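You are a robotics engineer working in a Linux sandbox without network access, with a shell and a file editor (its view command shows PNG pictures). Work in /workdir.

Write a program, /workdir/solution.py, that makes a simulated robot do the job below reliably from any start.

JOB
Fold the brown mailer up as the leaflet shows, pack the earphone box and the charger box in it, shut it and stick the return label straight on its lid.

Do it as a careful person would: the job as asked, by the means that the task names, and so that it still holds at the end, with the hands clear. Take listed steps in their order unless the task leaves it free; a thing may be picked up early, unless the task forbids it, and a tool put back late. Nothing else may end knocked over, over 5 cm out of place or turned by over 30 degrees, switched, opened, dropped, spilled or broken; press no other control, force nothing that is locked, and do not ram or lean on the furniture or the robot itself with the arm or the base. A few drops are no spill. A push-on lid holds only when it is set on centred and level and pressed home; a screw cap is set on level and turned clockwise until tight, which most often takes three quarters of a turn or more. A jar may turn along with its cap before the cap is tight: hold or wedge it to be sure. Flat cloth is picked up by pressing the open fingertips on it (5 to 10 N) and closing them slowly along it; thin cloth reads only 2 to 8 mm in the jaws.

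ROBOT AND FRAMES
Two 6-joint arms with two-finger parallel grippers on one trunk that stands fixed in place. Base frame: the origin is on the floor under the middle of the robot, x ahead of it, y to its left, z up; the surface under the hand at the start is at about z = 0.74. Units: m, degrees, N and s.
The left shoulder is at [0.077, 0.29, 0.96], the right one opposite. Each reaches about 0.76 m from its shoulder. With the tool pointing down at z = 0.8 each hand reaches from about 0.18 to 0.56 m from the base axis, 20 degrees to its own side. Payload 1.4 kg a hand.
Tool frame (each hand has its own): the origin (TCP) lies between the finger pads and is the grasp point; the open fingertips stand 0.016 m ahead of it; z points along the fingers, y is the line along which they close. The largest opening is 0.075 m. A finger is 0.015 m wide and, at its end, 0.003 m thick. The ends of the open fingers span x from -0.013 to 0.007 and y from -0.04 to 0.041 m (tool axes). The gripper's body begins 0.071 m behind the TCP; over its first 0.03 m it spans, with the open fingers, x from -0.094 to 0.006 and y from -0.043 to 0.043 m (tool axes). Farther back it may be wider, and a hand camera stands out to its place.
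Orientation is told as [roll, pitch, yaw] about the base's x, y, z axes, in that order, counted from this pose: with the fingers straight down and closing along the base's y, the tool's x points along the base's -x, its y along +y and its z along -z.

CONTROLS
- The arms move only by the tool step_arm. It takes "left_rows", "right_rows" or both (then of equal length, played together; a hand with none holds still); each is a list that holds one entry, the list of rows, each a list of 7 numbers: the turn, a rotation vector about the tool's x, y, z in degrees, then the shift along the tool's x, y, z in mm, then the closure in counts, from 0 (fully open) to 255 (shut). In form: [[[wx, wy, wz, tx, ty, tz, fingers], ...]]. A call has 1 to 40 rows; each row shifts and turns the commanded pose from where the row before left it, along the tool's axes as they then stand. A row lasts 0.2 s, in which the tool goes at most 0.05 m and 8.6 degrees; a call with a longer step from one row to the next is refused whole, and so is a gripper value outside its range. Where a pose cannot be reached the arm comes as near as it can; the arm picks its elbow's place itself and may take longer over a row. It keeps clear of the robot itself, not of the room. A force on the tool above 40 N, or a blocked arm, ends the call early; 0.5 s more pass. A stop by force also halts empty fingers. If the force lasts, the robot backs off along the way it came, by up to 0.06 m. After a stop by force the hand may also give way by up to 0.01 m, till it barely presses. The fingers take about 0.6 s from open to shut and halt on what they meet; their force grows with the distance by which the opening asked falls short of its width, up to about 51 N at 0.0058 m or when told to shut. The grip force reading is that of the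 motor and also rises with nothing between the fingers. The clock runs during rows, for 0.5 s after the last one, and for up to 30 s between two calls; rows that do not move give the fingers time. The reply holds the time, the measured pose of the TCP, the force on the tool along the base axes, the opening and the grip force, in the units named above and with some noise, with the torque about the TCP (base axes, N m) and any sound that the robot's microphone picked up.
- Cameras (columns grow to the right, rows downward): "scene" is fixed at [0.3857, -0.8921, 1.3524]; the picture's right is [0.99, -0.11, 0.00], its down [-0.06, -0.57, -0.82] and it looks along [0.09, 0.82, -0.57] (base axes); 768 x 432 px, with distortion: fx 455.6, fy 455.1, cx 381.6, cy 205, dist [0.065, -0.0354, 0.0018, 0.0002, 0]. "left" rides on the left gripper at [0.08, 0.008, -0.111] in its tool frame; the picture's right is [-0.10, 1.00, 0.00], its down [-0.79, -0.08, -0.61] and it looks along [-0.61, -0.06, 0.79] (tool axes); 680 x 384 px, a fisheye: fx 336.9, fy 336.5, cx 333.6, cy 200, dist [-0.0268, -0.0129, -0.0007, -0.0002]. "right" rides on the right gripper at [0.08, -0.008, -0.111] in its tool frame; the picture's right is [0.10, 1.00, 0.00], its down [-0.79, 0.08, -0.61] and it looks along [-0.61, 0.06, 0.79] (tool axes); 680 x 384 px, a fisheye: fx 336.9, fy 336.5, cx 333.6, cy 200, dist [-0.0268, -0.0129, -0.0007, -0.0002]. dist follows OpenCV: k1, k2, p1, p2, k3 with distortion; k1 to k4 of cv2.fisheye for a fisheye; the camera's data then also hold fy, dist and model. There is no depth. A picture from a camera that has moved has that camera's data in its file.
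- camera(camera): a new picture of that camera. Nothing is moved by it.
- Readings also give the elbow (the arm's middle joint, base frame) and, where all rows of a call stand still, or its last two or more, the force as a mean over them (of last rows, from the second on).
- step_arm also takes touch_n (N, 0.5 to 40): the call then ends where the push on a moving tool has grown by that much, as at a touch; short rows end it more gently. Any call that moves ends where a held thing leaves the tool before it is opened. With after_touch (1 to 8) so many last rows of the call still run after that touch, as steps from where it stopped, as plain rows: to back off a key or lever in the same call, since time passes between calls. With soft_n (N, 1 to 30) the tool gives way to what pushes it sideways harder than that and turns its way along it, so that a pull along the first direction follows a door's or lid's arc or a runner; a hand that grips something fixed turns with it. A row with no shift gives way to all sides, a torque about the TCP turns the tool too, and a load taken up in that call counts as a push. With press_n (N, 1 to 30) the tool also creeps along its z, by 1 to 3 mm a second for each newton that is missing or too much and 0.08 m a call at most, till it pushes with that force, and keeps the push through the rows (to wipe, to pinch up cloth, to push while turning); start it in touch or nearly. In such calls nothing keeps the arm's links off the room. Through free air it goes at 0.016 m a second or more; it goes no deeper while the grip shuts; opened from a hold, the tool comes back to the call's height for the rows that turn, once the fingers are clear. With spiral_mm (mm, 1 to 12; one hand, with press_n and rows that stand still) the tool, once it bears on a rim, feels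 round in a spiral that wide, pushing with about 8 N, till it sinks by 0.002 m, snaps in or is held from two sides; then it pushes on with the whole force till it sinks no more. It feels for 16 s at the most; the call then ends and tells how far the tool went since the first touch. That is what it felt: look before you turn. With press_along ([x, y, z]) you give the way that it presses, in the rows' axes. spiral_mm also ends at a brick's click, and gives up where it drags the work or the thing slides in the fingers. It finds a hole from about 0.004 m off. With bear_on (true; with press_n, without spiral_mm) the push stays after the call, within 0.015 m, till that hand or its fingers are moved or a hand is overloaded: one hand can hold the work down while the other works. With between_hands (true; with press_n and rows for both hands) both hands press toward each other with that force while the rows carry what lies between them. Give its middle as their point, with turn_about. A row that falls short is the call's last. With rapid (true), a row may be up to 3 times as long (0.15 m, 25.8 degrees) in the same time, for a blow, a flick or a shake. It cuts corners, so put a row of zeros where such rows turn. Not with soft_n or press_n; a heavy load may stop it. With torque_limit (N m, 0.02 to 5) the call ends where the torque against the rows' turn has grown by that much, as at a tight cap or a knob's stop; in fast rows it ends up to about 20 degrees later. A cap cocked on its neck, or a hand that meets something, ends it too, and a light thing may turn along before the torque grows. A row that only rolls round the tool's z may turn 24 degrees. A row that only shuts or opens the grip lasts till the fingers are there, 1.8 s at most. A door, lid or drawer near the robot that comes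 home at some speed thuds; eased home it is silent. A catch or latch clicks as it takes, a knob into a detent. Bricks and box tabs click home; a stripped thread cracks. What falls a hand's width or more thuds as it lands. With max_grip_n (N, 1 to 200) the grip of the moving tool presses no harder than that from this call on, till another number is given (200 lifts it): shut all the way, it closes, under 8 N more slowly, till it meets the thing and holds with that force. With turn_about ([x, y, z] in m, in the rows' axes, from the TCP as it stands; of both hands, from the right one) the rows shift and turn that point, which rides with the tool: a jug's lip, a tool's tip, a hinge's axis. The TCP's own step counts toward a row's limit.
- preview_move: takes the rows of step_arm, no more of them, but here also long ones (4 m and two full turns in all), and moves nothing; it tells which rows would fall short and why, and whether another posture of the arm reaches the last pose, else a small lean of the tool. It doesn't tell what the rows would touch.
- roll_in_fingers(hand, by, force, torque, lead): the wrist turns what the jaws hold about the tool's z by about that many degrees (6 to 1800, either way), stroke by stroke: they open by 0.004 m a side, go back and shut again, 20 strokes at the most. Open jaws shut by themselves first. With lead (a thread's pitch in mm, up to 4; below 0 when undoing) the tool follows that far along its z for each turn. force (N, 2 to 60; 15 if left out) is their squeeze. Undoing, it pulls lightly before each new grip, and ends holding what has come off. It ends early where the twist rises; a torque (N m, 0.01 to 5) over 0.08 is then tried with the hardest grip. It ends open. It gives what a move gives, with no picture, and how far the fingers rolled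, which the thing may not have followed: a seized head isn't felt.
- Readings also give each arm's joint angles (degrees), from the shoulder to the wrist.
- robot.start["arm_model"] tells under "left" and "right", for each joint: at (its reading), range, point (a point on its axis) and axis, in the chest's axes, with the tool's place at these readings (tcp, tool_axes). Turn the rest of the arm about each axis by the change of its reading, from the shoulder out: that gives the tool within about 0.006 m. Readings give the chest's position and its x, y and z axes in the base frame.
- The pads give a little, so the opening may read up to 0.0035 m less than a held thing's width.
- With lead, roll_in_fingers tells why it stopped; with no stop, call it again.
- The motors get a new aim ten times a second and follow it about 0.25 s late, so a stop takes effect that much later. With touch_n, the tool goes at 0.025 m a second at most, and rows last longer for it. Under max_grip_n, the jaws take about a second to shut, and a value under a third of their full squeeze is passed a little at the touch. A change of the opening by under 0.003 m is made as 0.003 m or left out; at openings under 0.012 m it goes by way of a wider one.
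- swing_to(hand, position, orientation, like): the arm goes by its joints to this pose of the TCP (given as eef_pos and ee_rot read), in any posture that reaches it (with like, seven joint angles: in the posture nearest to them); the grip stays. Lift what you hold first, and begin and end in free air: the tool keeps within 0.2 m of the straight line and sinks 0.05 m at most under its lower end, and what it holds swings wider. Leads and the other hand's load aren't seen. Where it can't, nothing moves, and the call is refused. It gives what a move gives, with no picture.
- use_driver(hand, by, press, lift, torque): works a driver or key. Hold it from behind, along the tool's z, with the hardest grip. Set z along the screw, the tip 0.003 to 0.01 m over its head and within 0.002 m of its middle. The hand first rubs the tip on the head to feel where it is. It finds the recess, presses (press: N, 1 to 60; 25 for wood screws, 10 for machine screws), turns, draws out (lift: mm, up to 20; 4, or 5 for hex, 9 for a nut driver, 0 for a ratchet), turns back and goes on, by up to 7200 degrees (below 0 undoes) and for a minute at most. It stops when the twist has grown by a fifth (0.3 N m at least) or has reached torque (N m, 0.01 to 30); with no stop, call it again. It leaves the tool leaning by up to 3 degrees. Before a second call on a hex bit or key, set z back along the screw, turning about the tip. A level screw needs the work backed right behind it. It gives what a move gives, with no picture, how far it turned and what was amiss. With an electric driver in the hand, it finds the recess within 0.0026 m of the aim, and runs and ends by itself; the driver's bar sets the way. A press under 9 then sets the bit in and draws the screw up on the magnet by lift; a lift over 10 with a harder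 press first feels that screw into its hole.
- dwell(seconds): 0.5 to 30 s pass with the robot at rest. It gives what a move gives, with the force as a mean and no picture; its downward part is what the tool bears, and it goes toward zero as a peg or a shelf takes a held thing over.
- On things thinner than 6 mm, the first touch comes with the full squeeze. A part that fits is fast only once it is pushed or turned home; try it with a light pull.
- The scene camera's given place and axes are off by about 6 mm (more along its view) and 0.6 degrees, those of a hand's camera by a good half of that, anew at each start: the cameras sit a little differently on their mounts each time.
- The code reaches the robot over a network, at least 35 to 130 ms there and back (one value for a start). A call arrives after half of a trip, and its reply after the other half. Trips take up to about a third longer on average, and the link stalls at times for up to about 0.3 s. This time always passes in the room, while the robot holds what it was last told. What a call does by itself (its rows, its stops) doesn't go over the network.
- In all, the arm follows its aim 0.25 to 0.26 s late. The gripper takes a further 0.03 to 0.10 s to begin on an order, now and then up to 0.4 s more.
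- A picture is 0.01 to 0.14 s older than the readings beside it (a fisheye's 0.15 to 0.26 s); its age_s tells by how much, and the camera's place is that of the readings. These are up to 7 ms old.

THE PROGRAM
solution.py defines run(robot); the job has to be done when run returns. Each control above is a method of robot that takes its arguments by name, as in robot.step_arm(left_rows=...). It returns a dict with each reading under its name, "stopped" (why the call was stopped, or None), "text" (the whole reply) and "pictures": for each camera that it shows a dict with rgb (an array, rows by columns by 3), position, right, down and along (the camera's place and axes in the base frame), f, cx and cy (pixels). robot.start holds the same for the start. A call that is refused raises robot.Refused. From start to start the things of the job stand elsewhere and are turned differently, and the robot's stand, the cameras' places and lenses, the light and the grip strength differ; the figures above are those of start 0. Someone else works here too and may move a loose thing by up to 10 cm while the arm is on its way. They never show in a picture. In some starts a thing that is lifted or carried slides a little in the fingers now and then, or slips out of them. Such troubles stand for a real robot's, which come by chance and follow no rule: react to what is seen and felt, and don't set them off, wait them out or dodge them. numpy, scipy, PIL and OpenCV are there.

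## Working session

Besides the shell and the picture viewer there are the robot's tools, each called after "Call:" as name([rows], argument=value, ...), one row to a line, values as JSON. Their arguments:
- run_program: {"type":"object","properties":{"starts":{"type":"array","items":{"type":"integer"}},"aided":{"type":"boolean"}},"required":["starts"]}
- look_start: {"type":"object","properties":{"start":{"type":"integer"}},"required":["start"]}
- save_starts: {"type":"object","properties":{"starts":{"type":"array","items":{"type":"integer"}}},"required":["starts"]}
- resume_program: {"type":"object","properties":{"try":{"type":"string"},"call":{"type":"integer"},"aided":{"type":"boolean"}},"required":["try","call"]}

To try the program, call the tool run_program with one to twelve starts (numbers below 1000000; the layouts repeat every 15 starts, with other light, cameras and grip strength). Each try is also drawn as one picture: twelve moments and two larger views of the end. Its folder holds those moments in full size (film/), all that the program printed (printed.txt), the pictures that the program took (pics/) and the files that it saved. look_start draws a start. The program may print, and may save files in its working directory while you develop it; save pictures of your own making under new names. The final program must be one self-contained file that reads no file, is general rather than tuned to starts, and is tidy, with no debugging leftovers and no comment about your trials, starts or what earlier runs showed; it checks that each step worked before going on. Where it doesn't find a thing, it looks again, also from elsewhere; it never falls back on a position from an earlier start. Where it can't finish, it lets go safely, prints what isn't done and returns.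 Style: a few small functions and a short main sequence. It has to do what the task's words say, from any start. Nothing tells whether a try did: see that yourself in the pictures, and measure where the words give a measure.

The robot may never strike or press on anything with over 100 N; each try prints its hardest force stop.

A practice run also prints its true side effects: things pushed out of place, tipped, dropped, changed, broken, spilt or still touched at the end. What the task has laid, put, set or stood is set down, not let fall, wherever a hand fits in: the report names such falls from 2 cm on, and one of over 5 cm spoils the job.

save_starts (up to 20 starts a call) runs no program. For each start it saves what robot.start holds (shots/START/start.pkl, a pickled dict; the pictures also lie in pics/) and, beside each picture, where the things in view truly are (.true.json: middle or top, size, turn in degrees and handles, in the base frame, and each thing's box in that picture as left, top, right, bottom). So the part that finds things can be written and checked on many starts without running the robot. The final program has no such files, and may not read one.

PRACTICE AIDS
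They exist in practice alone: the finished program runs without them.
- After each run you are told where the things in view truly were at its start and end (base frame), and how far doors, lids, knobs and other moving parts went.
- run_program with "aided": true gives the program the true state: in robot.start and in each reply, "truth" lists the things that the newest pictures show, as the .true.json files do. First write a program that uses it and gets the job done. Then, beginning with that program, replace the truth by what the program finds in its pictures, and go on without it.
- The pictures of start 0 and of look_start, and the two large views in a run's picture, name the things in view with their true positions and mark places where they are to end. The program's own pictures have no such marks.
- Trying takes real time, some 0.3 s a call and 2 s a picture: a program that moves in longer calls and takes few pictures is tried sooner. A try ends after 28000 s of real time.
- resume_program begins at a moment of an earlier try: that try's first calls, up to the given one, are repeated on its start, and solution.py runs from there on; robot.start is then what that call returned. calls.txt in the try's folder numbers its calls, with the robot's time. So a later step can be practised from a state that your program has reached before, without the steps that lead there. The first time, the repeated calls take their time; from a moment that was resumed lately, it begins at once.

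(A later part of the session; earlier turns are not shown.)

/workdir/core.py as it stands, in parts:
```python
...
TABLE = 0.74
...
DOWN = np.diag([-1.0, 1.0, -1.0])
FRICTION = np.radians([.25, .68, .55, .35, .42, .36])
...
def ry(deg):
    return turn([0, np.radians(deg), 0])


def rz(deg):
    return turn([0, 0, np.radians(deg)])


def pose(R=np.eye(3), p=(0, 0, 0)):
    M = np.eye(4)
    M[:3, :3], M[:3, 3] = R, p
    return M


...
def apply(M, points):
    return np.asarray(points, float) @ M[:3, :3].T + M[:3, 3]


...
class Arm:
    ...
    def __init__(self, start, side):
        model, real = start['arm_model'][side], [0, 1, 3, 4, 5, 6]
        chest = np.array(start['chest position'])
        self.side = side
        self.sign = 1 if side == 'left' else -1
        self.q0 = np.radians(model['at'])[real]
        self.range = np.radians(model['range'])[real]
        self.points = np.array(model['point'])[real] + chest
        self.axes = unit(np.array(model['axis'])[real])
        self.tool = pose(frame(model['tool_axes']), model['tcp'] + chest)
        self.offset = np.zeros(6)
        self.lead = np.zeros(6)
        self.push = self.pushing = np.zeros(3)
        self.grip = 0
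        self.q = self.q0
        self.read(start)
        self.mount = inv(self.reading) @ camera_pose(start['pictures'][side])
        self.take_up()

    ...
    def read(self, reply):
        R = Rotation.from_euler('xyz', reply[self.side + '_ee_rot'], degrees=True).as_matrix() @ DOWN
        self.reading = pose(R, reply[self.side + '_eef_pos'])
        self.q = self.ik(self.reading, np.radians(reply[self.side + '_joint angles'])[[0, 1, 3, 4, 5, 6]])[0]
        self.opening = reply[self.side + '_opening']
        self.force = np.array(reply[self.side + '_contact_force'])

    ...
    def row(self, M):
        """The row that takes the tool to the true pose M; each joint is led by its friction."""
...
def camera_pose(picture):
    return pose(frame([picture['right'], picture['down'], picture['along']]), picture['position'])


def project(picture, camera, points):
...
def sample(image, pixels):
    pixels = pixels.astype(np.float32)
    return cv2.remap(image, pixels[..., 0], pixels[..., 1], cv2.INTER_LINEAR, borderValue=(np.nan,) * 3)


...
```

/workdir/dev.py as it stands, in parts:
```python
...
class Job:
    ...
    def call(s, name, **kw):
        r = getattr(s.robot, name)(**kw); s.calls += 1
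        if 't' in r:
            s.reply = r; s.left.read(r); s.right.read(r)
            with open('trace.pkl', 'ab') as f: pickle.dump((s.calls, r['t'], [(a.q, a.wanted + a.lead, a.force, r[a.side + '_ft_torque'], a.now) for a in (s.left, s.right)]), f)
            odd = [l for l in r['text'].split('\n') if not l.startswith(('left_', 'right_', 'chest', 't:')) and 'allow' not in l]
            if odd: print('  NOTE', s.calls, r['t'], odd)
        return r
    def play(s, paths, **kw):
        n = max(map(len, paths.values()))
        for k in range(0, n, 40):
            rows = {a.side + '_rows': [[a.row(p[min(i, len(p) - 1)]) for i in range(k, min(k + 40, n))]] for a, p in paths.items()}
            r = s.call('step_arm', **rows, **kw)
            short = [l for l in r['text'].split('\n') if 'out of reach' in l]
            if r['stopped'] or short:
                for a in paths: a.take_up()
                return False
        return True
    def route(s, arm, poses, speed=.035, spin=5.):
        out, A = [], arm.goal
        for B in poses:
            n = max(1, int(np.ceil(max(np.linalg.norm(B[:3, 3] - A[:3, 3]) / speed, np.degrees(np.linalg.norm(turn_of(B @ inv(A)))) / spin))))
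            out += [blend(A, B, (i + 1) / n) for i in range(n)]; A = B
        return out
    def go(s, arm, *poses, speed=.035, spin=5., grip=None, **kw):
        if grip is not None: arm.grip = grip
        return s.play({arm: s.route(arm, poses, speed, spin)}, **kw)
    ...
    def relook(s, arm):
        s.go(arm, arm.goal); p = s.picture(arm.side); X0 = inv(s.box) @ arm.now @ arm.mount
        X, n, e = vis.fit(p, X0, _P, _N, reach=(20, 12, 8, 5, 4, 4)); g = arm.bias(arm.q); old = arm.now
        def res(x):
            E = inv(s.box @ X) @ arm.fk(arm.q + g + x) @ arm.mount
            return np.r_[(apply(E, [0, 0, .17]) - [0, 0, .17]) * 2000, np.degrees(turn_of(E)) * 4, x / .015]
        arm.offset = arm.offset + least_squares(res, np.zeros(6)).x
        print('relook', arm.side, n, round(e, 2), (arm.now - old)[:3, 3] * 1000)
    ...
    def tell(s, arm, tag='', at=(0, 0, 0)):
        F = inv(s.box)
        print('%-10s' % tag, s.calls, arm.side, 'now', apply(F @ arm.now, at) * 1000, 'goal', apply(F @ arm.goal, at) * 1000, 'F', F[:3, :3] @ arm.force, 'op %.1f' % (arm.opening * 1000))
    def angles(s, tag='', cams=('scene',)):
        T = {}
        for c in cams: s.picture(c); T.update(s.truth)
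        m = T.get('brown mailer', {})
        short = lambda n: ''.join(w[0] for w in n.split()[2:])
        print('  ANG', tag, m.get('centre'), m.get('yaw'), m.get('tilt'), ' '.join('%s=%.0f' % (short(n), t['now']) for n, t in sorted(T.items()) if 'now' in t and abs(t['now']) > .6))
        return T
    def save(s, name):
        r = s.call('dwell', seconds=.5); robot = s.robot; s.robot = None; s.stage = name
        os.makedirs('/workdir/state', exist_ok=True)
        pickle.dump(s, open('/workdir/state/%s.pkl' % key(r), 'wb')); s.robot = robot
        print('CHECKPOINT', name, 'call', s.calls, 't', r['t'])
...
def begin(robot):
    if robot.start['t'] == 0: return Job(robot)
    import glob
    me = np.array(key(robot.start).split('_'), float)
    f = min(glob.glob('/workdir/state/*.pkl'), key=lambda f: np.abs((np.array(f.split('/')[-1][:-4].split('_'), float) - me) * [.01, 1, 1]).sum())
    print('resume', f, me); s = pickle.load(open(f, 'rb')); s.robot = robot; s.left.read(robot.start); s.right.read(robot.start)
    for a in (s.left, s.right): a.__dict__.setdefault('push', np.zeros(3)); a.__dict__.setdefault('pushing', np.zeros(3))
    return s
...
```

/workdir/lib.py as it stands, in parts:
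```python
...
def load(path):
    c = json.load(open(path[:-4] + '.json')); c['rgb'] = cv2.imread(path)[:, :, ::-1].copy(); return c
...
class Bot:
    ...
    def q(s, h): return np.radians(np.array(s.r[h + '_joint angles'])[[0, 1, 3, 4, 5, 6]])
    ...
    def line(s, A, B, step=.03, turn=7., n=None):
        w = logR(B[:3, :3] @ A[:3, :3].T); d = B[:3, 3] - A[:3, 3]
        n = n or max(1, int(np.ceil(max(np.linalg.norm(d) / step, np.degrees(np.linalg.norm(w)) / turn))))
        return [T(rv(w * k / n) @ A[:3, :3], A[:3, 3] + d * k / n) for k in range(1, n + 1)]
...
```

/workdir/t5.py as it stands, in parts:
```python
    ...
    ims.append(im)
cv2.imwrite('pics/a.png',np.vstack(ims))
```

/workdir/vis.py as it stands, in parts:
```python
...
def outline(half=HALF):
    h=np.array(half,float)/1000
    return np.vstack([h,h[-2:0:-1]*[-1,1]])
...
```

Call:
resume_program(try="runs/006_start4", call=16, aided=true)

```text
start 4: the program ran to its end; ended at 74 s after 39 calls; force stops 0; side effects: return box is still touched; picture: runs/012_start4/film.png
truly, at the start (base frame, m): brown mailer middle [0.382, -0.039, 0.741], turned -83.0 degrees; earphone box middle [0.483, 0.298, 0.749], turned 139.0 degrees; brown mailer inside top [0.386, -0.039, 0.743], turned -83.0 degrees; charger box middle [0.584, 0.175, 0.75], turned -110.0 degrees; return label middle [0.659, 0.264, 0.815], turned -93.0 degrees; brown mailer front wall middle [0.293, -0.05, 0.741], turned to -0.0 degrees (shut 90.0, open 0.0); brown mailer right front ear middle [0.307, -0.164, 0.741], turned to -0.0 degrees (shut 90.0, open 0.0); brown mailer right outer wall middle [0.396, -0.165, 0.741], turned to -0.0 degrees (shut 90.0, open 0.0); brown mailer right wall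 top middle [0.4, -0.202, 0.741], turned to 0.0 degrees (shut 90.0, open 0.0); brown mailer back wall middle [0.471, -0.029, 0.741], turned to -0.0 degrees (shut 90.0, open 0.0); brown mailer left front ear middle [0.28, 0.065, 0.741], turned to -0.0 degrees (shut 90.0, open 0.0); brown mailer right back ear middle [0.483, -0.143, 0.741], turned to 0.0 degrees (shut 90.0, open 0.0); brown mailer right inner wall middle [0.405, -0.238, 0.741], turned to 0.0 degrees (shut 90.0, open 0.0); brown mailer left outer wall middle [0.367, 0.087, 0.741], turned to -0.0 degrees (shut 90.0, open 0.0); brown mailer left wall top middle [0.363, 0.124, 0.741], turned to 0.0 degrees (shut 90.0, open 0.0); brown mailer left back ear middle [0.457, 0.085, 0.741], turned to 0.0 degrees (shut 90.0, open 0.0)
truly, at the end (base frame, m): brown mailer middle [0.382, -0.039, 0.741], turned -83.0 degrees; earphone box middle [0.483, 0.298, 0.749], turned 139.0 degrees; brown mailer inside top [0.386, -0.039, 0.743], turned -83.0 degrees; charger box middle [0.584, 0.175, 0.75], turned -110.0 degrees; return label middle [0.659, 0.264, 0.815], turned -93.0 degrees; brown mailer left outer wall middle [0.367, 0.087, 0.741], turned to 0.0 degrees (shut 90.0, open 0.0); brown mailer left front ear middle [0.281, 0.065, 0.742], turned to 0.0 degrees (shut 90.0, open 0.0); brown mailer front wall middle [0.293, -0.05, 0.742], turned to 0.0 degrees (shut 90.0, open 0.0); brown mailer left wall top middle [0.363, 0.124, 0.742], turned to -0.0 degrees (shut 90.0, open 0.0); brown mailer left back ear middle [0.457, 0.085, 0.742], turned to 0.0 degrees (shut 90.0, open 0.0); brown mailer back wall middle [0.471, -0.029, 0.741], turned to 0.0 degrees (shut 90.0, open 0.0); brown mailer right inner wall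 middle [0.405, -0.238, 0.742], turned to -0.0 degrees (shut 90.0, open 0.0); brown mailer left inner wall middle [0.359, 0.16, 0.742], turned to -0.0 degrees (shut 90.0, open 0.0); brown mailer right wall top middle [0.401, -0.202, 0.742], turned to -0.2 degrees (shut 90.0, open 0.0); brown mailer right outer wall middle [0.396, -0.165, 0.742], turned to 0.2 degrees (shut 90.0, open 0.0); brown mailer left lid wing middle [0.547, 0.087, 0.741], turned to 0.0 degrees (shut 90.0, open 0.0)
truly, parts that move: brown mailer front wall turns from 90 (shut) to 0 (open) degrees: -0 at the start, -0 to -0 on the way, 0 at the end; brown mailer right front ear turns from 90 (shut) to 0 (open) degrees: -0 at the start, -0 to -0 on the way, -0 at the end; brown mailer right outer wall turns from 90 (shut) to 0 (open) degrees: -0 at the start, -0 to 1.3 on the way, 0.2 at the end; brown mailer right wall top turns from 90 (shut) to 0 (open) degrees: 0 at the start, -0.2 to 7.7 on the way, -0.2 at the end; brown mailer back wall turns from 90 (shut) to 0 (open) degrees: -0 at the start, -0 to -0 on the way, 0 at the end; brown mailer left front ear turns from 90 (shut) to 0 (open) degrees: -0 at the start, -0 to -0 on the way, 0 at the end; brown mailer right back ear turns from 90 (shut) to 0 (open) degrees: 0 at the start, 0 to 0 on the way, 0 at the end; brown mailer right inner wall turns from 90 (shut) to 0 (open) degrees: 0 at the start, 0 to 7.9 on the way, -0 at the end
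resume /workdir/state/30.6_0.3051_-0.2958.pkl [30.6  0.3 -0.3]
relook left 190 0.3 [3.2 5.6 0.4]
hold       21 left now [-55.5  -7.9   0.7] goal [-49.9   0.1   5.1] F [-0.7 -0.9 24. ] op 74.9
relook right 222 0.29 [3.5 8.2 5.9]
down       25 right now [235.3  -0.    0.9] goal [236.    0.1  -1. ] F [-0.3  0.   3.9] op 74.9
push       27 right now [226.7   0.    2.2] goal [230.  -0.  -1.] F [8.9 1.1 2.9] op 74.9
arc        28 right now [226.   -0.4   9.1] goal [229.   -0.1  10. ] F [ 9.1 -0.3 -0.1] op 74.9
  ANG  [0.382, -0.039, 0.741] -83.0 0 riw=1 row=1 rwt=1
arc        30 right now [223.9  -0.3  21.3] goal [227.   -0.1  20. ] F [8.3 0.3 0.4] op 74.9
  ANG  [0.382, -0.039, 0.741] -83.0 0 riw=8 rwt=8
arc        32 right now [187.   -5.8  36.9] goal [224.   -0.1  32. ] F [-0.8 -1.4 -0.9] op 74.9
  ANG  [0.382, -0.039, 0.741] -83.0 0 
arc        34 right now [187.   -3.9  48.5] goal [218.   -0.1  44. ] F [-0.   0.6 -0.6] op 74.9
  ANG  [0.382, -0.039, 0.741] -83.0 0 
arc        36 right now [181.6  -2.2  59.9] goal [208.   -0.1  56. ] F [ 0.4 -0.5 -1. ] op 74.9
  ANG  [0.382, -0.039, 0.741] -83.0 0 
arc        38 right now [168.6  -0.9  70.9] goal [190.   -0.1  66. ] F [ 0.   0.1 -0.1] op 74.9
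  ANG  [0.382, -0.039, 0.741] -83.0 0 
arc        40 right now [153.1  -0.9  72.3] goal [170.  -0.  70.] F [ 0.3  0.1 -0.9] op 74.9
  ANG  [0.382, -0.039, 0.741] -83.0 0 
arc        42 right now [139.5  -1.   71.1] goal [150.  -0.  70.] F [ 1.   1.2 -0.5] op 74.9
  ANG  [0.382, -0.039, 0.741] -83.0 0 
arc        44 right now [120.5  -2.1  67.5] goal [130.  -0.  66.] F [ 0.4 -0.7  1. ] op 74.9
  ANG  [0.382, -0.039, 0.741] -83.0 0 
arc        46 right now [101.2  -3.   60.6] goal [110.  -0.  60.] F [ 0.4 -0.6  0.5] op 74.9
  ANG  [0.382, -0.039, 0.741] -83.0 0 
arc        48 right now [81.2  0.7 57.5] goal [90. -0. 55.] F [ 0.2 -2.4  0.8] op 74.9
  ANG  [0.382, -0.039, 0.741] -83.0 0 
  ANG free [0.382, -0.039, 0.741] -83.0 0 
  ANG 10s [0.382, -0.039, 0.741] -83.0 0 
CHECKPOINT side call 55 t 74.4
```

```bash
cd /workdir; python3 - <<'E'
s=open('dev.py').read()
s=s.replace("[[a.row(p[min(i, len(p) - 1)]) for i","[[s.row(a, p[min(i, len(p) - 1)]) for i")
s=s.replace("    def route(s,","""    def row(s, arm, step):
        if isinstance(step, tuple): step, arm.push = step[0], np.array(step[1], float)
        return arm.row(step)
    def route(s,""")
open('dev.py','w').write(s)
E
cat > solution.py <<'E'
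import sys; sys.path.insert(0,'/workdir')
from dev import *
def run(robot):
    s=begin(robot)
    L,R=s.left,s.right; B=s.at
    FWD=rz(90)@DOWN   # body toward the lid
    tip=(0,0,.016); X=s.box[:3,0]; Z=np.array([0,0,1.])
    Lr=ry(-30)@DOWN
    s.go(L,B(Lr,(-50,0,40)),grip=0); s.relook(L); s.go(L,B(Lr,(-50,0,5)),speed=.012)
    L.push=np.array([0,0,-22]); s.go(L,*[L.goal]*7); s.tell(L,'hold',tip)
    f=(0,-.0385,.016)
    for tilt,F,step,top in [(10,9,6,36),(10,14,6,48),(10,14,8,64)]:
        Rr=ry(tilt)@FWD; R.push=X*0
        s.go(R,B(Rr,(250,0,60),f),B(Rr,(240,0,25),f),grip=0)
        if top==36: s.relook(R)
        R.push=-Z*3
        s.go(R,B(Rr,(236,0,0),f),speed=.008); s.tell(R,'down',f)
        s.go(R,B(Rr,(230,0,0),f),speed=.008)
        R.push=-X*F-Z*2; s.go(R,*[R.goal]*4);s.tell(R,'push',f)
        path=[]
        for th in np.radians(np.arange(step,top+1,step)):
            path.append((B(Rr,(163+67*np.cos(th),0,67*np.sin(th)),f),-F*(X*np.cos(th)+Z*np.sin(th))+1.5*(-X*np.sin(th)+Z*np.cos(th))))
        s.play({R:path}); s.tell(R,'arc',f); s.angles('',('right',))
        R.push=X*0
        s.go(R,R.goal,R.goal,B(Rr,(260,0,70),f)); T=s.angles('free',('right','scene'))
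        if T['brown mailer right inner wall']['now']>3: break
    s.call('dwell',seconds=10); s.angles('10s',('right',))
    s.save('side')
E
```

```text
(no output)
```

Call:
resume_program(try="runs/006_start4", call=16, aided=true)

```text
start 4: the program ran to its end; ended at 78 s after 37 calls; force stops 1, the hardest at 40 N; side effects: return box is still touched; picture: runs/013_start4/film.png
truly, at the start (base frame, m): brown mailer middle [0.382, -0.039, 0.741], turned -83.0 degrees; earphone box middle [0.483, 0.298, 0.749], turned 139.0 degrees; brown mailer inside top [0.386, -0.039, 0.743], turned -83.0 degrees; charger box middle [0.584, 0.175, 0.75], turned -110.0 degrees; return label middle [0.659, 0.264, 0.815], turned -93.0 degrees; brown mailer front wall middle [0.293, -0.05, 0.741], turned to -0.0 degrees (shut 90.0, open 0.0); brown mailer right front ear middle [0.307, -0.164, 0.741], turned to -0.0 degrees (shut 90.0, open 0.0); brown mailer right outer wall middle [0.396, -0.165, 0.741], turned to -0.0 degrees (shut 90.0, open 0.0); brown mailer right wall top middle [0.4, -0.202, 0.741], turned to 0.0 degrees (shut 90.0, open 0.0); brown mailer back wall middle [0.471, -0.029, 0.741], turned to -0.0 degrees (shut 90.0, open 0.0); brown mailer left front ear middle [0.28, 0.065, 0.741], turned to -0.0 degrees (shut 90.0, open 0.0); brown mailer right back ear middle [0.483, -0.143, 0.741], turned to 0.0 degrees (shut 90.0, open 0.0); brown mailer right inner wall middle [0.405, -0.238, 0.741], turned to 0.0 degrees (shut 90.0, open 0.0); brown mailer left outer wall middle [0.367, 0.087, 0.741], turned to -0.0 degrees (shut 90.0, open 0.0); brown mailer left wall top middle [0.363, 0.124, 0.741], turned to 0.0 degrees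 (shut 90.0, open 0.0); brown mailer left back ear middle [0.457, 0.085, 0.741], turned to 0.0 degrees (shut 90.0, open 0.0)
truly, at the end (base frame, m): brown mailer middle [0.38, 0.012, 0.741], turned -85.0 degrees; earphone box middle [0.483, 0.298, 0.749], turned 139.0 degrees; brown mailer inside top [0.384, 0.012, 0.743], turned -85.0 degrees; charger box middle [0.594, 0.204, 0.75], turned -114.0 degrees; return label middle [0.659, 0.264, 0.815], turned -93.0 degrees; brown mailer front wall middle [0.291, 0.004, 0.742], turned to 0.0 degrees (shut 90.0, open 0.0); brown mailer back wall middle [0.47, 0.019, 0.741], turned to 0.0 degrees (shut 90.0, open 0.0); brown mailer right inner wall middle [0.397, -0.188, 0.742], turned to -0.0 degrees (shut 90.0, open 0.0); brown mailer left outer wall middle [0.369, 0.138, 0.742], turned to 0.0 degrees (shut 90.0, open 0.0); brown mailer left front ear middle [0.282, 0.119, 0.742], turned to 0.0 degrees (shut 90.0, open 0.0); brown mailer right wall top middle [0.394, -0.152, 0.742], turned to -0.1 degrees (shut 90.0, open 0.0); brown mailer left back ear middle [0.459, 0.134, 0.742], turned to 0.0 degrees (shut 90.0, open 0.0); brown mailer right outer wall middle [0.391, -0.115, 0.742], turned to 0.1 degrees (shut 90.0, open 0.0); brown mailer left wall top middle [0.366, 0.175, 0.742], turned to 0.0 degrees (shut 90.0, open 0.0); brown mailer right front ear middle [0.302, -0.111, 0.742], turned to 0.2 degrees (shut 90.0, open 0.0); brown mailer right back ear middle [0.478, -0.095, 0.742], turned to 0.1 degrees (shut 90.0, open 0.0)
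truly, parts that move: brown mailer front wall turns from 90 (shut) to 0 (open) degrees: -0 at the start, -0 to -0 on the way, 0 at the end; brown mailer right front ear turns from 90 (shut) to 0 (open) degrees: -0 at the start, -0 to 0.2 on the way, 0.2 at the end; brown mailer right outer wall turns from 90 (shut) to 0 (open) degrees: -0 at the start, -0 to 6.9 on the way, 0.1 at the end; brown mailer right wall top turns from 90 (shut) to 0 (open) degrees: 0 at the start, -0.2 to 13.8 on the way, -0.1 at the end; brown mailer back wall turns from 90 (shut) to 0 (open) degrees: -0 at the start, -0 to 0.1 on the way, 0 at the end; brown mailer left front ear turns from 90 (shut) to 0 (open) degrees: -0 at the start, -0 to -0 on the way, 0 at the end; brown mailer right back ear turns from 90 (shut) to 0 (open) degrees: 0 at the start, 0 to 0.1 on the way, 0.1 at the end; brown mailer right inner wall turns from 90 (shut) to 0 (open) degrees: 0 at the start, -0.3 to 14.4 on the way, -0 at the end
resume /workdir/state/30.6_0.3051_-0.2958.pkl [30.6  0.3 -0.3]
relook left 189 0.32 [2.4 4.  0. ]
hold       21 left now [-54.9  -7.    0.4] goal [-49.9   0.1   5.1] F [ 1.2 -0.3 22.7] op 74.9
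relook right 203 0.28 [2.7 5.  5.5]
down       25 right now [235.7  -2.5   0.9] goal [236.    0.1   0. ] F [-0.1 -0.6  7.6] op 74.9
push       27 right now [228.2  -1.8   1. ] goal [230.  -0.   0.] F [ 8.2 -0.1  4.8] op 74.9
arc        28 right now [220.5  -1.9  35.8] goal [217.2  -0.1  39.4] F [7.3 0.7 0.6] op 74.9
  ANG  [0.382, -0.039, 0.741] -83.0 0 riw=14 rwt=14
  ANG free [0.382, -0.039, 0.741] -83.0 0 
down       34 right now [238.6  -3.3   0.8] goal [236.    0.1   0. ] F [ 0.  -0.5  4.4] op 74.9
push       36 right now [226.1  -2.4   0.8] goal [230.  -0.   0.] F [11.6 -1.3  4.2] op 74.9
  NOTE 37 55.0 ['stops so far: 1, the hardest at 40 N', 'stopped in row 3 (left hand): the force on the tool passed its limit at 40 N (the readings are from after the stop); the commanded pose is now the measured one']
arc        37 right now [229.1  -0.9   6.8] goal [229.1  -0.9   6.8] F [1.2 0.5 0.5] op 74.9
  ANG  [0.382, -0.034, 0.741] -83.0 0 
  NOTE 39 56.7 ['stops so far: 1, the hardest at 40 N']
  ANG free [0.382, -0.034, 0.741] -83.0 0 
  NOTE 42 58.1 ['stops so far: 1, the hardest at 40 N']
  NOTE 43 59.6 ['stops so far: 1, the hardest at 40 N']
down       43 right now [229.9  -4.5   0.7] goal [236.    0.1   0. ] F [ 0.8 -0.2  6.6] op 74.9
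  NOTE 44 60.4 ['stops so far: 1, the hardest at 40 N']
  NOTE 45 61.8 ['stops so far: 1, the hardest at 40 N']
push       45 right now [190.7  -4.1   1.9] goal [230.  -0.   0.] F [5.6 0.5 1.1] op 74.9
  NOTE 46 64.0 ['stops so far: 1, the hardest at 40 N']
arc        46 right now [172.4  -7.5  37.4] goal [192.4  -0.1  60.2] F [ 3.6  0.7 -1.1] op 74.9
  ANG  [0.38, 0.012, 0.741] -85.0 0 riw=7 row=7 rwt=8
  NOTE 48 65.5 ['stops so far: 1, the hardest at 40 N']
  ANG free [0.38, 0.012, 0.741] -85.0 0 
  NOTE 51 76.3 ['stops so far: 1, the hardest at 40 N']
  ANG 10s [0.38, 0.012, 0.741] -85.0 0 
  NOTE 53 77.4 ['stops so far: 1, the hardest at 40 N']
CHECKPOINT side call 53 t 77.4
```

```bash
cd /workdir; sed -i "s/and 'allow' not in l\]/and 'allow' not in l and not l.startswith('stops so far')]/" dev.py
cat > solution.py <<'E'
import sys; sys.path.insert(0,'/workdir')
from dev import *
def run(robot):
    s=begin(robot)
    L,R=s.left,s.right; B=s.at
    FWD=rz(90)@DOWN   # body toward the lid
    tip=(0,0,.016); X=s.box[:3,0]; Z=np.array([0,0,1.])
    Lr=DOWN
    s.go(L,B(Lr,(-60,0,40)),grip=0); s.relook(L); s.go(L,B(Lr,(-60,0,3)),speed=.012)
    L.push=np.array([0,0,-18]); s.go(L,*[L.goal]*6); s.tell(L,'hold',tip); s.save('held')
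    f=(0,-.0385,.016)
    for n,(tilt,F,step,top) in enumerate([(10,9,6,54),(10,11,8,80),(0,11,8,96)]):
        Rr=ry(tilt)@FWD; R.push=X*0
        s.go(R,B(Rr,(250,0,60),f),B(Rr,(240,0,25),f),grip=0)
        if n==0: s.relook(R)
        R.push=-Z*3
        s.go(R,B(Rr,(238,0,0),f),speed=.008); s.tell(R,'down',f)
        s.go(R,B(Rr,(230,0,0),f),speed=.008)
        R.push=-X*F-Z*2; s.go(R,*[R.goal]*4);s.tell(R,'push',f); s.tell(L,'hold',tip)
        path=[]
        for th in np.radians(np.arange(step,top+1,step)):
            path.append((B(Rr,(163+67*np.cos(th),0,67*np.sin(th)),f),-F*(X*np.cos(th)+Z*np.sin(th))+min(th*6,4)*(-X*np.sin(th)+Z*np.cos(th))))
        s.play({R:path}); s.tell(R,'arc',f); s.tell(L,'hold',tip); s.angles('',('right',))
        R.push=X*0
        s.go(R,R.goal,R.goal,B(Rr,(230,0,90),f),B(Rr,(260,0,90),f)); T=s.angles('free',('right','scene'))
        if T['brown mailer right inner wall']['now']>3: break
    s.call('dwell',seconds=10); s.angles('10s',('right',))
    s.save('side')
E
```

```text
(no output)
```

Call:
resume_program(try="runs/006_start4", call=16, aided=true)

```text
start 4: the program ran to its end; ended at 63 s after 20 calls; force stops 0; side effects: return box is still touched; picture: runs/014_start4/film.png
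truly, at the start (base frame, m): brown mailer middle [0.382, -0.039, 0.741], turned -83.0 degrees; earphone box middle [0.483, 0.298, 0.749], turned 139.0 degrees; brown mailer inside top [0.386, -0.039, 0.743], turned -83.0 degrees; charger box middle [0.584, 0.175, 0.75], turned -110.0 degrees; return label middle [0.659, 0.264, 0.815], turned -93.0 degrees; brown mailer front wall middle [0.293, -0.05, 0.741], turned to -0.0 degrees (shut 90.0, open 0.0); brown mailer right front ear middle [0.307, -0.164, 0.741], turned to -0.0 degrees (shut 90.0, open 0.0); brown mailer right outer wall middle [0.396, -0.165, 0.741], turned to -0.0 degrees (shut 90.0, open 0.0); brown mailer right wall top middle [0.4, -0.202, 0.741], turned to 0.0 degrees (shut 90.0, open 0.0); brown mailer back wall middle [0.471, -0.029, 0.741], turned to -0.0 degrees (shut 90.0, open 0.0); brown mailer left front ear middle [0.28, 0.065, 0.741], turned to -0.0 degrees (shut 90.0, open 0.0); brown mailer right back ear middle [0.483, -0.143, 0.741], turned to 0.0 degrees (shut 90.0, open 0.0); brown mailer right inner wall middle [0.405, -0.238, 0.741], turned to 0.0 degrees (shut 90.0, open 0.0); brown mailer left outer wall middle [0.367, 0.087, 0.741], turned to -0.0 degrees (shut 90.0, open 0.0); brown mailer left wall top middle [0.363, 0.124, 0.741], turned to 0.0 degrees (shut 90.0, open 0.0); brown mailer left back ear middle [0.457, 0.085, 0.741], turned to 0.0 degrees (shut 90.0, open 0.0)
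truly, at the end (base frame, m): brown mailer middle [0.382, -0.038, 0.741], turned -83.0 degrees; earphone box middle [0.483, 0.298, 0.749], turned 139.0 degrees; brown mailer inside top [0.385, -0.037, 0.743], turned -83.0 degrees; charger box middle [0.584, 0.175, 0.75], turned -110.0 degrees; return label middle [0.659, 0.264, 0.815], turned -93.0 degrees; brown mailer left outer wall middle [0.367, 0.088, 0.741], turned to 0.0 degrees (shut 90.0, open 0.0); brown mailer right inner wall middle [0.404, -0.235, 0.751], turned to 16.6 degrees (shut 90.0, open 0.0); brown mailer left front ear middle [0.28, 0.066, 0.742], turned to 0.0 degrees (shut 90.0, open 0.0); brown mailer left wall top middle [0.363, 0.125, 0.742], turned to -0.0 degrees (shut 90.0, open 0.0); brown mailer front wall middle [0.292, -0.048, 0.742], turned to 0.0 degrees (shut 90.0, open 0.0); brown mailer left back ear middle [0.456, 0.087, 0.742], turned to 0.0 degrees (shut 90.0, open 0.0); brown mailer back wall middle [0.471, -0.028, 0.741], turned to 0.0 degrees (shut 90.0, open 0.0); brown mailer right wall top middle [0.4, -0.201, 0.742], turned to -0.6 degrees (shut 90.0, open 0.0); brown mailer left inner wall middle [0.359, 0.161, 0.742], turned to -0.0 degrees (shut 90.0, open 0.0); brown mailer right outer wall middle [0.396, -0.164, 0.742], turned to 0.1 degrees (shut 90.0, open 0.0); brown mailer right back ear middle [0.483, -0.142, 0.742], turned to 0.0 degrees (shut 90.0, open 0.0)
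truly, parts that move: brown mailer front wall turns from 90 (shut) to 0 (open) degrees: -0 at the start, -0 to -0 on the way, 0 at the end; brown mailer right front ear turns from 90 (shut) to 0 (open) degrees: -0 at the start, -0 to 0.1 on the way, 0.1 at the end; brown mailer right outer wall turns from 90 (shut) to 0 (open) degrees: -0 at the start, -0.1 to 0.2 on the way, 0.1 at the end; brown mailer right wall top turns from 90 (shut) to 0 (open) degrees: 0 at the start, -0.6 to 10.8 on the way, -0.6 at the end; brown mailer back wall turns from 90 (shut) to 0 (open) degrees: -0 at the start, -0 to -0 on the way, 0 at the end; brown mailer left front ear turns from 90 (shut) to 0 (open) degrees: -0 at the start, -0 to -0 on the way, 0 at the end; brown mailer right back ear turns from 90 (shut) to 0 (open) degrees: 0 at the start, 0 to 0 on the way, 0 at the end; brown mailer right inner wall turns from 90 (shut) to 0 (open) degrees: 0 at the start, 0 to 42.2 on the way, 16.6 at the end
resume /workdir/state/30.6_0.3051_-0.2958.pkl [30.6  0.3 -0.3]
relook left 136 0.35 [3.5 3.1 0.2]
hold       21 left now [-61.6  -4.2   0.6] goal [-59.9   0.    3. ] F [-1.2 -2.  18.6] op 74.9
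CHECKPOINT held call 22 t 40.2
relook right 146 0.28 [2.8 4.9 5.5]
down       26 right now [238.3  -2.3   0.8] goal [238.    0.1   0. ] F [-0.7  0.1  6.3] op 74.9
push       28 right now [228.5  -1.3   1.3] goal [230.  -0.   0.] F [6.9 0.8 4. ] op 74.9
hold       28 left now [-61.7  -4.    0.6] goal [-59.9   0.    3. ] F [-0.9 -1.7 20. ] op 74.9
arc        29 right now [200.8  -2.   56.1] goal [202.4  -0.1  54.2] F [7.5 0.4 5.6] op 74.9
hold       29 left now [-62.5  -3.9   0.7] goal [-59.9   0.    3. ] F [-1.1 -0.6 19.1] op 74.9
  ANG  [0.382, -0.038, 0.741] -83.0 0 riw=42 rwt=11
  ANG free [0.382, -0.038, 0.741] -83.0 0 riw=17
  ANG 10s [0.382, -0.038, 0.741] -83.0 0 riw=17
CHECKPOINT side call 36 t 63.0
```

```bash
cd /workdir
cat > solution.py <<'E'
import sys; sys.path.insert(0,'/workdir')
from dev import *
def run(robot):
    s=begin(robot)
    L,R=s.left,s.right; B=s.at
    FWD=rz(90)@DOWN   # body toward the lid
    tip=(0,0,.016); X=s.box[:3,0]; Z=np.array([0,0,1.])
    Rr=ry(35)@FWD; f=(0,.001,.016)
    s.go(R,B(Rr,(250,0,40),f),B(Rr,(245,0,6),f),B(Rr,(220,0,6),f),grip=255,speed=.012)
    for top in (60,80,100,120,140,160):
        path=[B(ry(35-max(0,np.degrees(th)-80)*.5)@FWD,(165+48*np.cos(th),0,3+48*np.sin(th)),f) for th in np.radians(np.arange(10,top+1,10))]
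        s.go(R,*path,speed=.012); s.tell(R,'arc%d'%top,f); s.angles('',('right',))
        s.go(R,*path[::-1],speed=.012); s.angles('free',('right',))
    s.go(R,B(Rr,(260,0,90),f)); s.angles('free',('right','scene'))
E
```

```text
(no output)
```

Call:
resume_program(try="runs/014_start4", call=36, aided=true)

```text
start 4: the program ran to its end; ended at 104 s after 28 calls; force stops 0; side effects: return box is still touched; picture: runs/015_start4/film.png
truly, at the start (base frame, m): brown mailer middle [0.382, -0.039, 0.741], turned -83.0 degrees; earphone box middle [0.483, 0.298, 0.749], turned 139.0 degrees; brown mailer inside top [0.386, -0.039, 0.743], turned -83.0 degrees; charger box middle [0.584, 0.175, 0.75], turned -110.0 degrees; return label middle [0.659, 0.264, 0.815], turned -93.0 degrees; brown mailer front wall middle [0.293, -0.05, 0.741], turned to -0.0 degrees (shut 90.0, open 0.0); brown mailer right front ear middle [0.307, -0.164, 0.741], turned to -0.0 degrees (shut 90.0, open 0.0); brown mailer right outer wall middle [0.396, -0.165, 0.741], turned to -0.0 degrees (shut 90.0, open 0.0); brown mailer right wall top middle [0.4, -0.202, 0.741], turned to 0.0 degrees (shut 90.0, open 0.0); brown mailer back wall middle [0.471, -0.029, 0.741], turned to -0.0 degrees (shut 90.0, open 0.0); brown mailer left front ear middle [0.28, 0.065, 0.741], turned to -0.0 degrees (shut 90.0, open 0.0); brown mailer right back ear middle [0.483, -0.143, 0.741], turned to 0.0 degrees (shut 90.0, open 0.0); brown mailer right inner wall middle [0.405, -0.238, 0.741], turned to 0.0 degrees (shut 90.0, open 0.0); brown mailer left outer wall middle [0.367, 0.087, 0.741], turned to -0.0 degrees (shut 90.0, open 0.0); brown mailer left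 wall top middle [0.363, 0.124, 0.741], turned to 0.0 degrees (shut 90.0, open 0.0); brown mailer left back ear middle [0.457, 0.085, 0.741], turned to 0.0 degrees (shut 90.0, open 0.0)
truly, at the end (base frame, m): brown mailer middle [0.382, -0.038, 0.741], turned -83.0 degrees; earphone box middle [0.483, 0.298, 0.749], turned 139.0 degrees; brown mailer inside top [0.385, -0.037, 0.743], turned -83.0 degrees; charger box middle [0.584, 0.175, 0.75], turned -110.0 degrees; return label middle [0.659, 0.264, 0.815], turned -93.0 degrees; brown mailer left outer wall middle [0.367, 0.088, 0.741], turned to 0.0 degrees (shut 90.0, open 0.0); brown mailer left front ear middle [0.28, 0.066, 0.742], turned to 0.0 degrees (shut 90.0, open 0.0); brown mailer left wall top middle [0.363, 0.125, 0.742], turned to -0.0 degrees (shut 90.0, open 0.0); brown mailer front wall middle [0.292, -0.048, 0.742], turned to 0.0 degrees (shut 90.0, open 0.0); brown mailer left back ear middle [0.456, 0.087, 0.742], turned to 0.0 degrees (shut 90.0, open 0.0); brown mailer right inner wall middle [0.401, -0.21, 0.774], turned to 77.0 degrees (shut 90.0, open 0.0); brown mailer back wall middle [0.471, -0.027, 0.741], turned to 0.0 degrees (shut 90.0, open 0.0); brown mailer right wall top middle [0.4, -0.2, 0.742], turned to 1.4 degrees (shut 90.0, open 0.0); brown mailer left inner wall middle [0.359, 0.161, 0.742], turned to -0.0 degrees (shut 90.0, open 0.0); brown mailer right outer wall middle [0.396, -0.164, 0.742], turned to 0.2 degrees (shut 90.0, open 0.0); brown mailer left lid wing middle [0.547, 0.089, 0.742], turned to 0.0 degrees (shut 90.0, open 0.0)
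truly, parts that move: brown mailer front wall turns from 90 (shut) to 0 (open) degrees: -0 at the start, -0 to -0 on the way, 0 at the end; brown mailer right front ear turns from 90 (shut) to 0 (open) degrees: -0 at the start, -0 to 0.1 on the way, 0.1 at the end; brown mailer right outer wall turns from 90 (shut) to 0 (open) degrees: -0 at the start, -0.1 to 7.4 on the way, 0.2 at the end; brown mailer right wall top turns from 90 (shut) to 0 (open) degrees: 0 at the start, -0.6 to 13.5 on the way, 1.4 at the end; brown mailer back wall turns from 90 (shut) to 0 (open) degrees: -0 at the start, -0 to -0 on the way, 0 at the end; brown mailer left front ear turns from 90 (shut) to 0 (open) degrees: -0 at the start, -0 to -0 on the way, 0 at the end; brown mailer right back ear turns from 90 (shut) to 0 (open) degrees: 0 at the start, 0 to 0 on the way, 0 at the end; brown mailer right inner wall turns from 90 (shut) to 0 (open) degrees: 0 at the start, 0 to 145 on the way, 77 at the end
resume /workdir/state/63.0_0.3681_-0.2629.pkl [63.   0.4 -0.3]
arc60      38 right now [197.9  -2.2  42.6] goal [189.   -0.1  44.6] F [ 3.  -0.4  1.3] op 0.0
  ANG  [0.382, -0.038, 0.741] -83.0 0 riw=44 rwt=13
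  ANG free [0.382, -0.038, 0.741] -83.0 0 riw=26 rwt=3
arc80      42 right now [181.6   0.6  48.2] goal [173.3  -0.1  50.3] F [3.7 1.2 0. ] op 0.0
  ANG  [0.382, -0.038, 0.741] -83.0 0 riw=49 row=6 rwt=12
  ANG free [0.382, -0.038, 0.741] -83.0 0 riw=30 rwt=4
arc100     46 right now [166.5   2.1  48. ] goal [156.6  -0.2  50.3] F [3.6 1.  0.6] op 0.0
  ANG  [0.382, -0.038, 0.741] -83.0 0 riw=67 row=7 rwt=14
  ANG free [0.382, -0.038, 0.741] -83.0 0 riw=33 rwt=1
arc120     50 right now [149.7   1.6  43.8] goal [141.   -0.1  44.6] F [ 1.7  2.3 -0.6] op 0.0
  ANG  [0.382, -0.038, 0.741] -83.0 0 riw=99 row=5 rwt=11
  ANG free [0.382, -0.038, 0.741] -83.0 0 riw=49 row=1 rwt=1
arc140     54 right now [134.3  -0.7  35.6] goal [128.2   0.   33.8] F [ 1.2 -2.1  1.6] op 0.0
  ANG  [0.382, -0.038, 0.741] -83.0 0 riw=125 rwt=9
  ANG free [0.382, -0.038, 0.741] -83.0 0 riw=64 row=1 rwt=1
  NOTE 58 100.5 ['right hand out of reach, approached as far as the arm can: row 19 (row 19: the arm would meet the other arm; short by 0.003 m and 2.0 degrees)']
arc160     58 right now [123.8  -0.7  25.1] goal [123.8  -0.7  25.1] F [ 2.  -2.2  1.3] op 0.0
  ANG  [0.382, -0.038, 0.741] -83.0 0 riw=145 rwt=8
  NOTE 60 101.5 ['right hand out of reach, approached as far as the arm can: row 1 (row 1: the arm would meet the other arm; short by 0.01 m and 2.0 degrees)']
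  ANG free [0.382, -0.038, 0.741] -83.0 0 riw=145 rwt=8
  ANG free [0.382, -0.038, 0.741] -83.0 0 riw=77 rwt=1
```

```bash
cd /workdir
cat > top.py <<'E'
import pickle,json,glob,sys
from core import *
import vis
ims=[]
for i in range(15):
    st=pickle.load(open(f'shots/{i}/start.pkl','rb')); p=st['pictures']['scene']
    S=300; xs=np.arange(1.0,0.0,-1/S); ys=np.arange(.6,-.7,-1/S)
    G=np.stack(np.broadcast_arrays(xs[:,None],ys[None],TABLE),-1)
    uv=project(p,camera_pose(p),G.reshape(-1,3)).reshape(*G.shape[:2],2)
    im=np.nan_to_num(sample(p['rgb'].astype(np.float32),uv)); im=(255*(im/255)**.7).astype(np.uint8)[...,::-1].copy()
    px=lambda q:(int((.6-q[1])*S),int((1-q[0])*S))
    for x in np.arange(.2,.9,.2): cv2.line(im,px((x,.6)),px((x,-.7)),(0,200,200),1)
    for y in (-.3,0,.3): cv2.line(im,px((0,y)),px((1,y)),(0,200,200),1)
    T={}
    for f in glob.glob(f'shots/{i}/pics/*.true.json'): T.update({t['name']:t for t in json.load(open(f))['things']})
    m=T['brown mailer']; M=pose(rz(m['yaw']),m['centre']); o=vis.outline()
    cv2.polylines(im,[np.array([px(q) for q in apply(M,np.c_[o,o[:,0]*0])])],True,(0,0,255),1)
    for n,sz,off,col in (('earphone box',(.088,.05),0,(255,255,0)),('charger box',(.08,.046),0,(0,128,255)),('return label',(.12,.118),.04,(255,0,255))):
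        if n in T:
            t=T[n]; M=pose(rz(t['yaw']),t['centre']); c=np.array([[1,1,0],[1,-1,0],[-1,-1,0],[-1,1,0]])*[sz[0]/2,sz[1]/2,0]+[0,off,0]
            cv2.polylines(im,[np.array([px(q) for q in apply(M,c)])],True,col,1)
    cv2.putText(im,str(i),(3,20),0,.7,(0,255,0),2); ims.append(im)
ims.append(ims[0]*0)
cv2.imwrite('pics/a.png',np.vstack([np.hstack(ims[i:i+4]) for i in range(0,16,4)]))
E
python3 top.py
```

```text
(no output)
```

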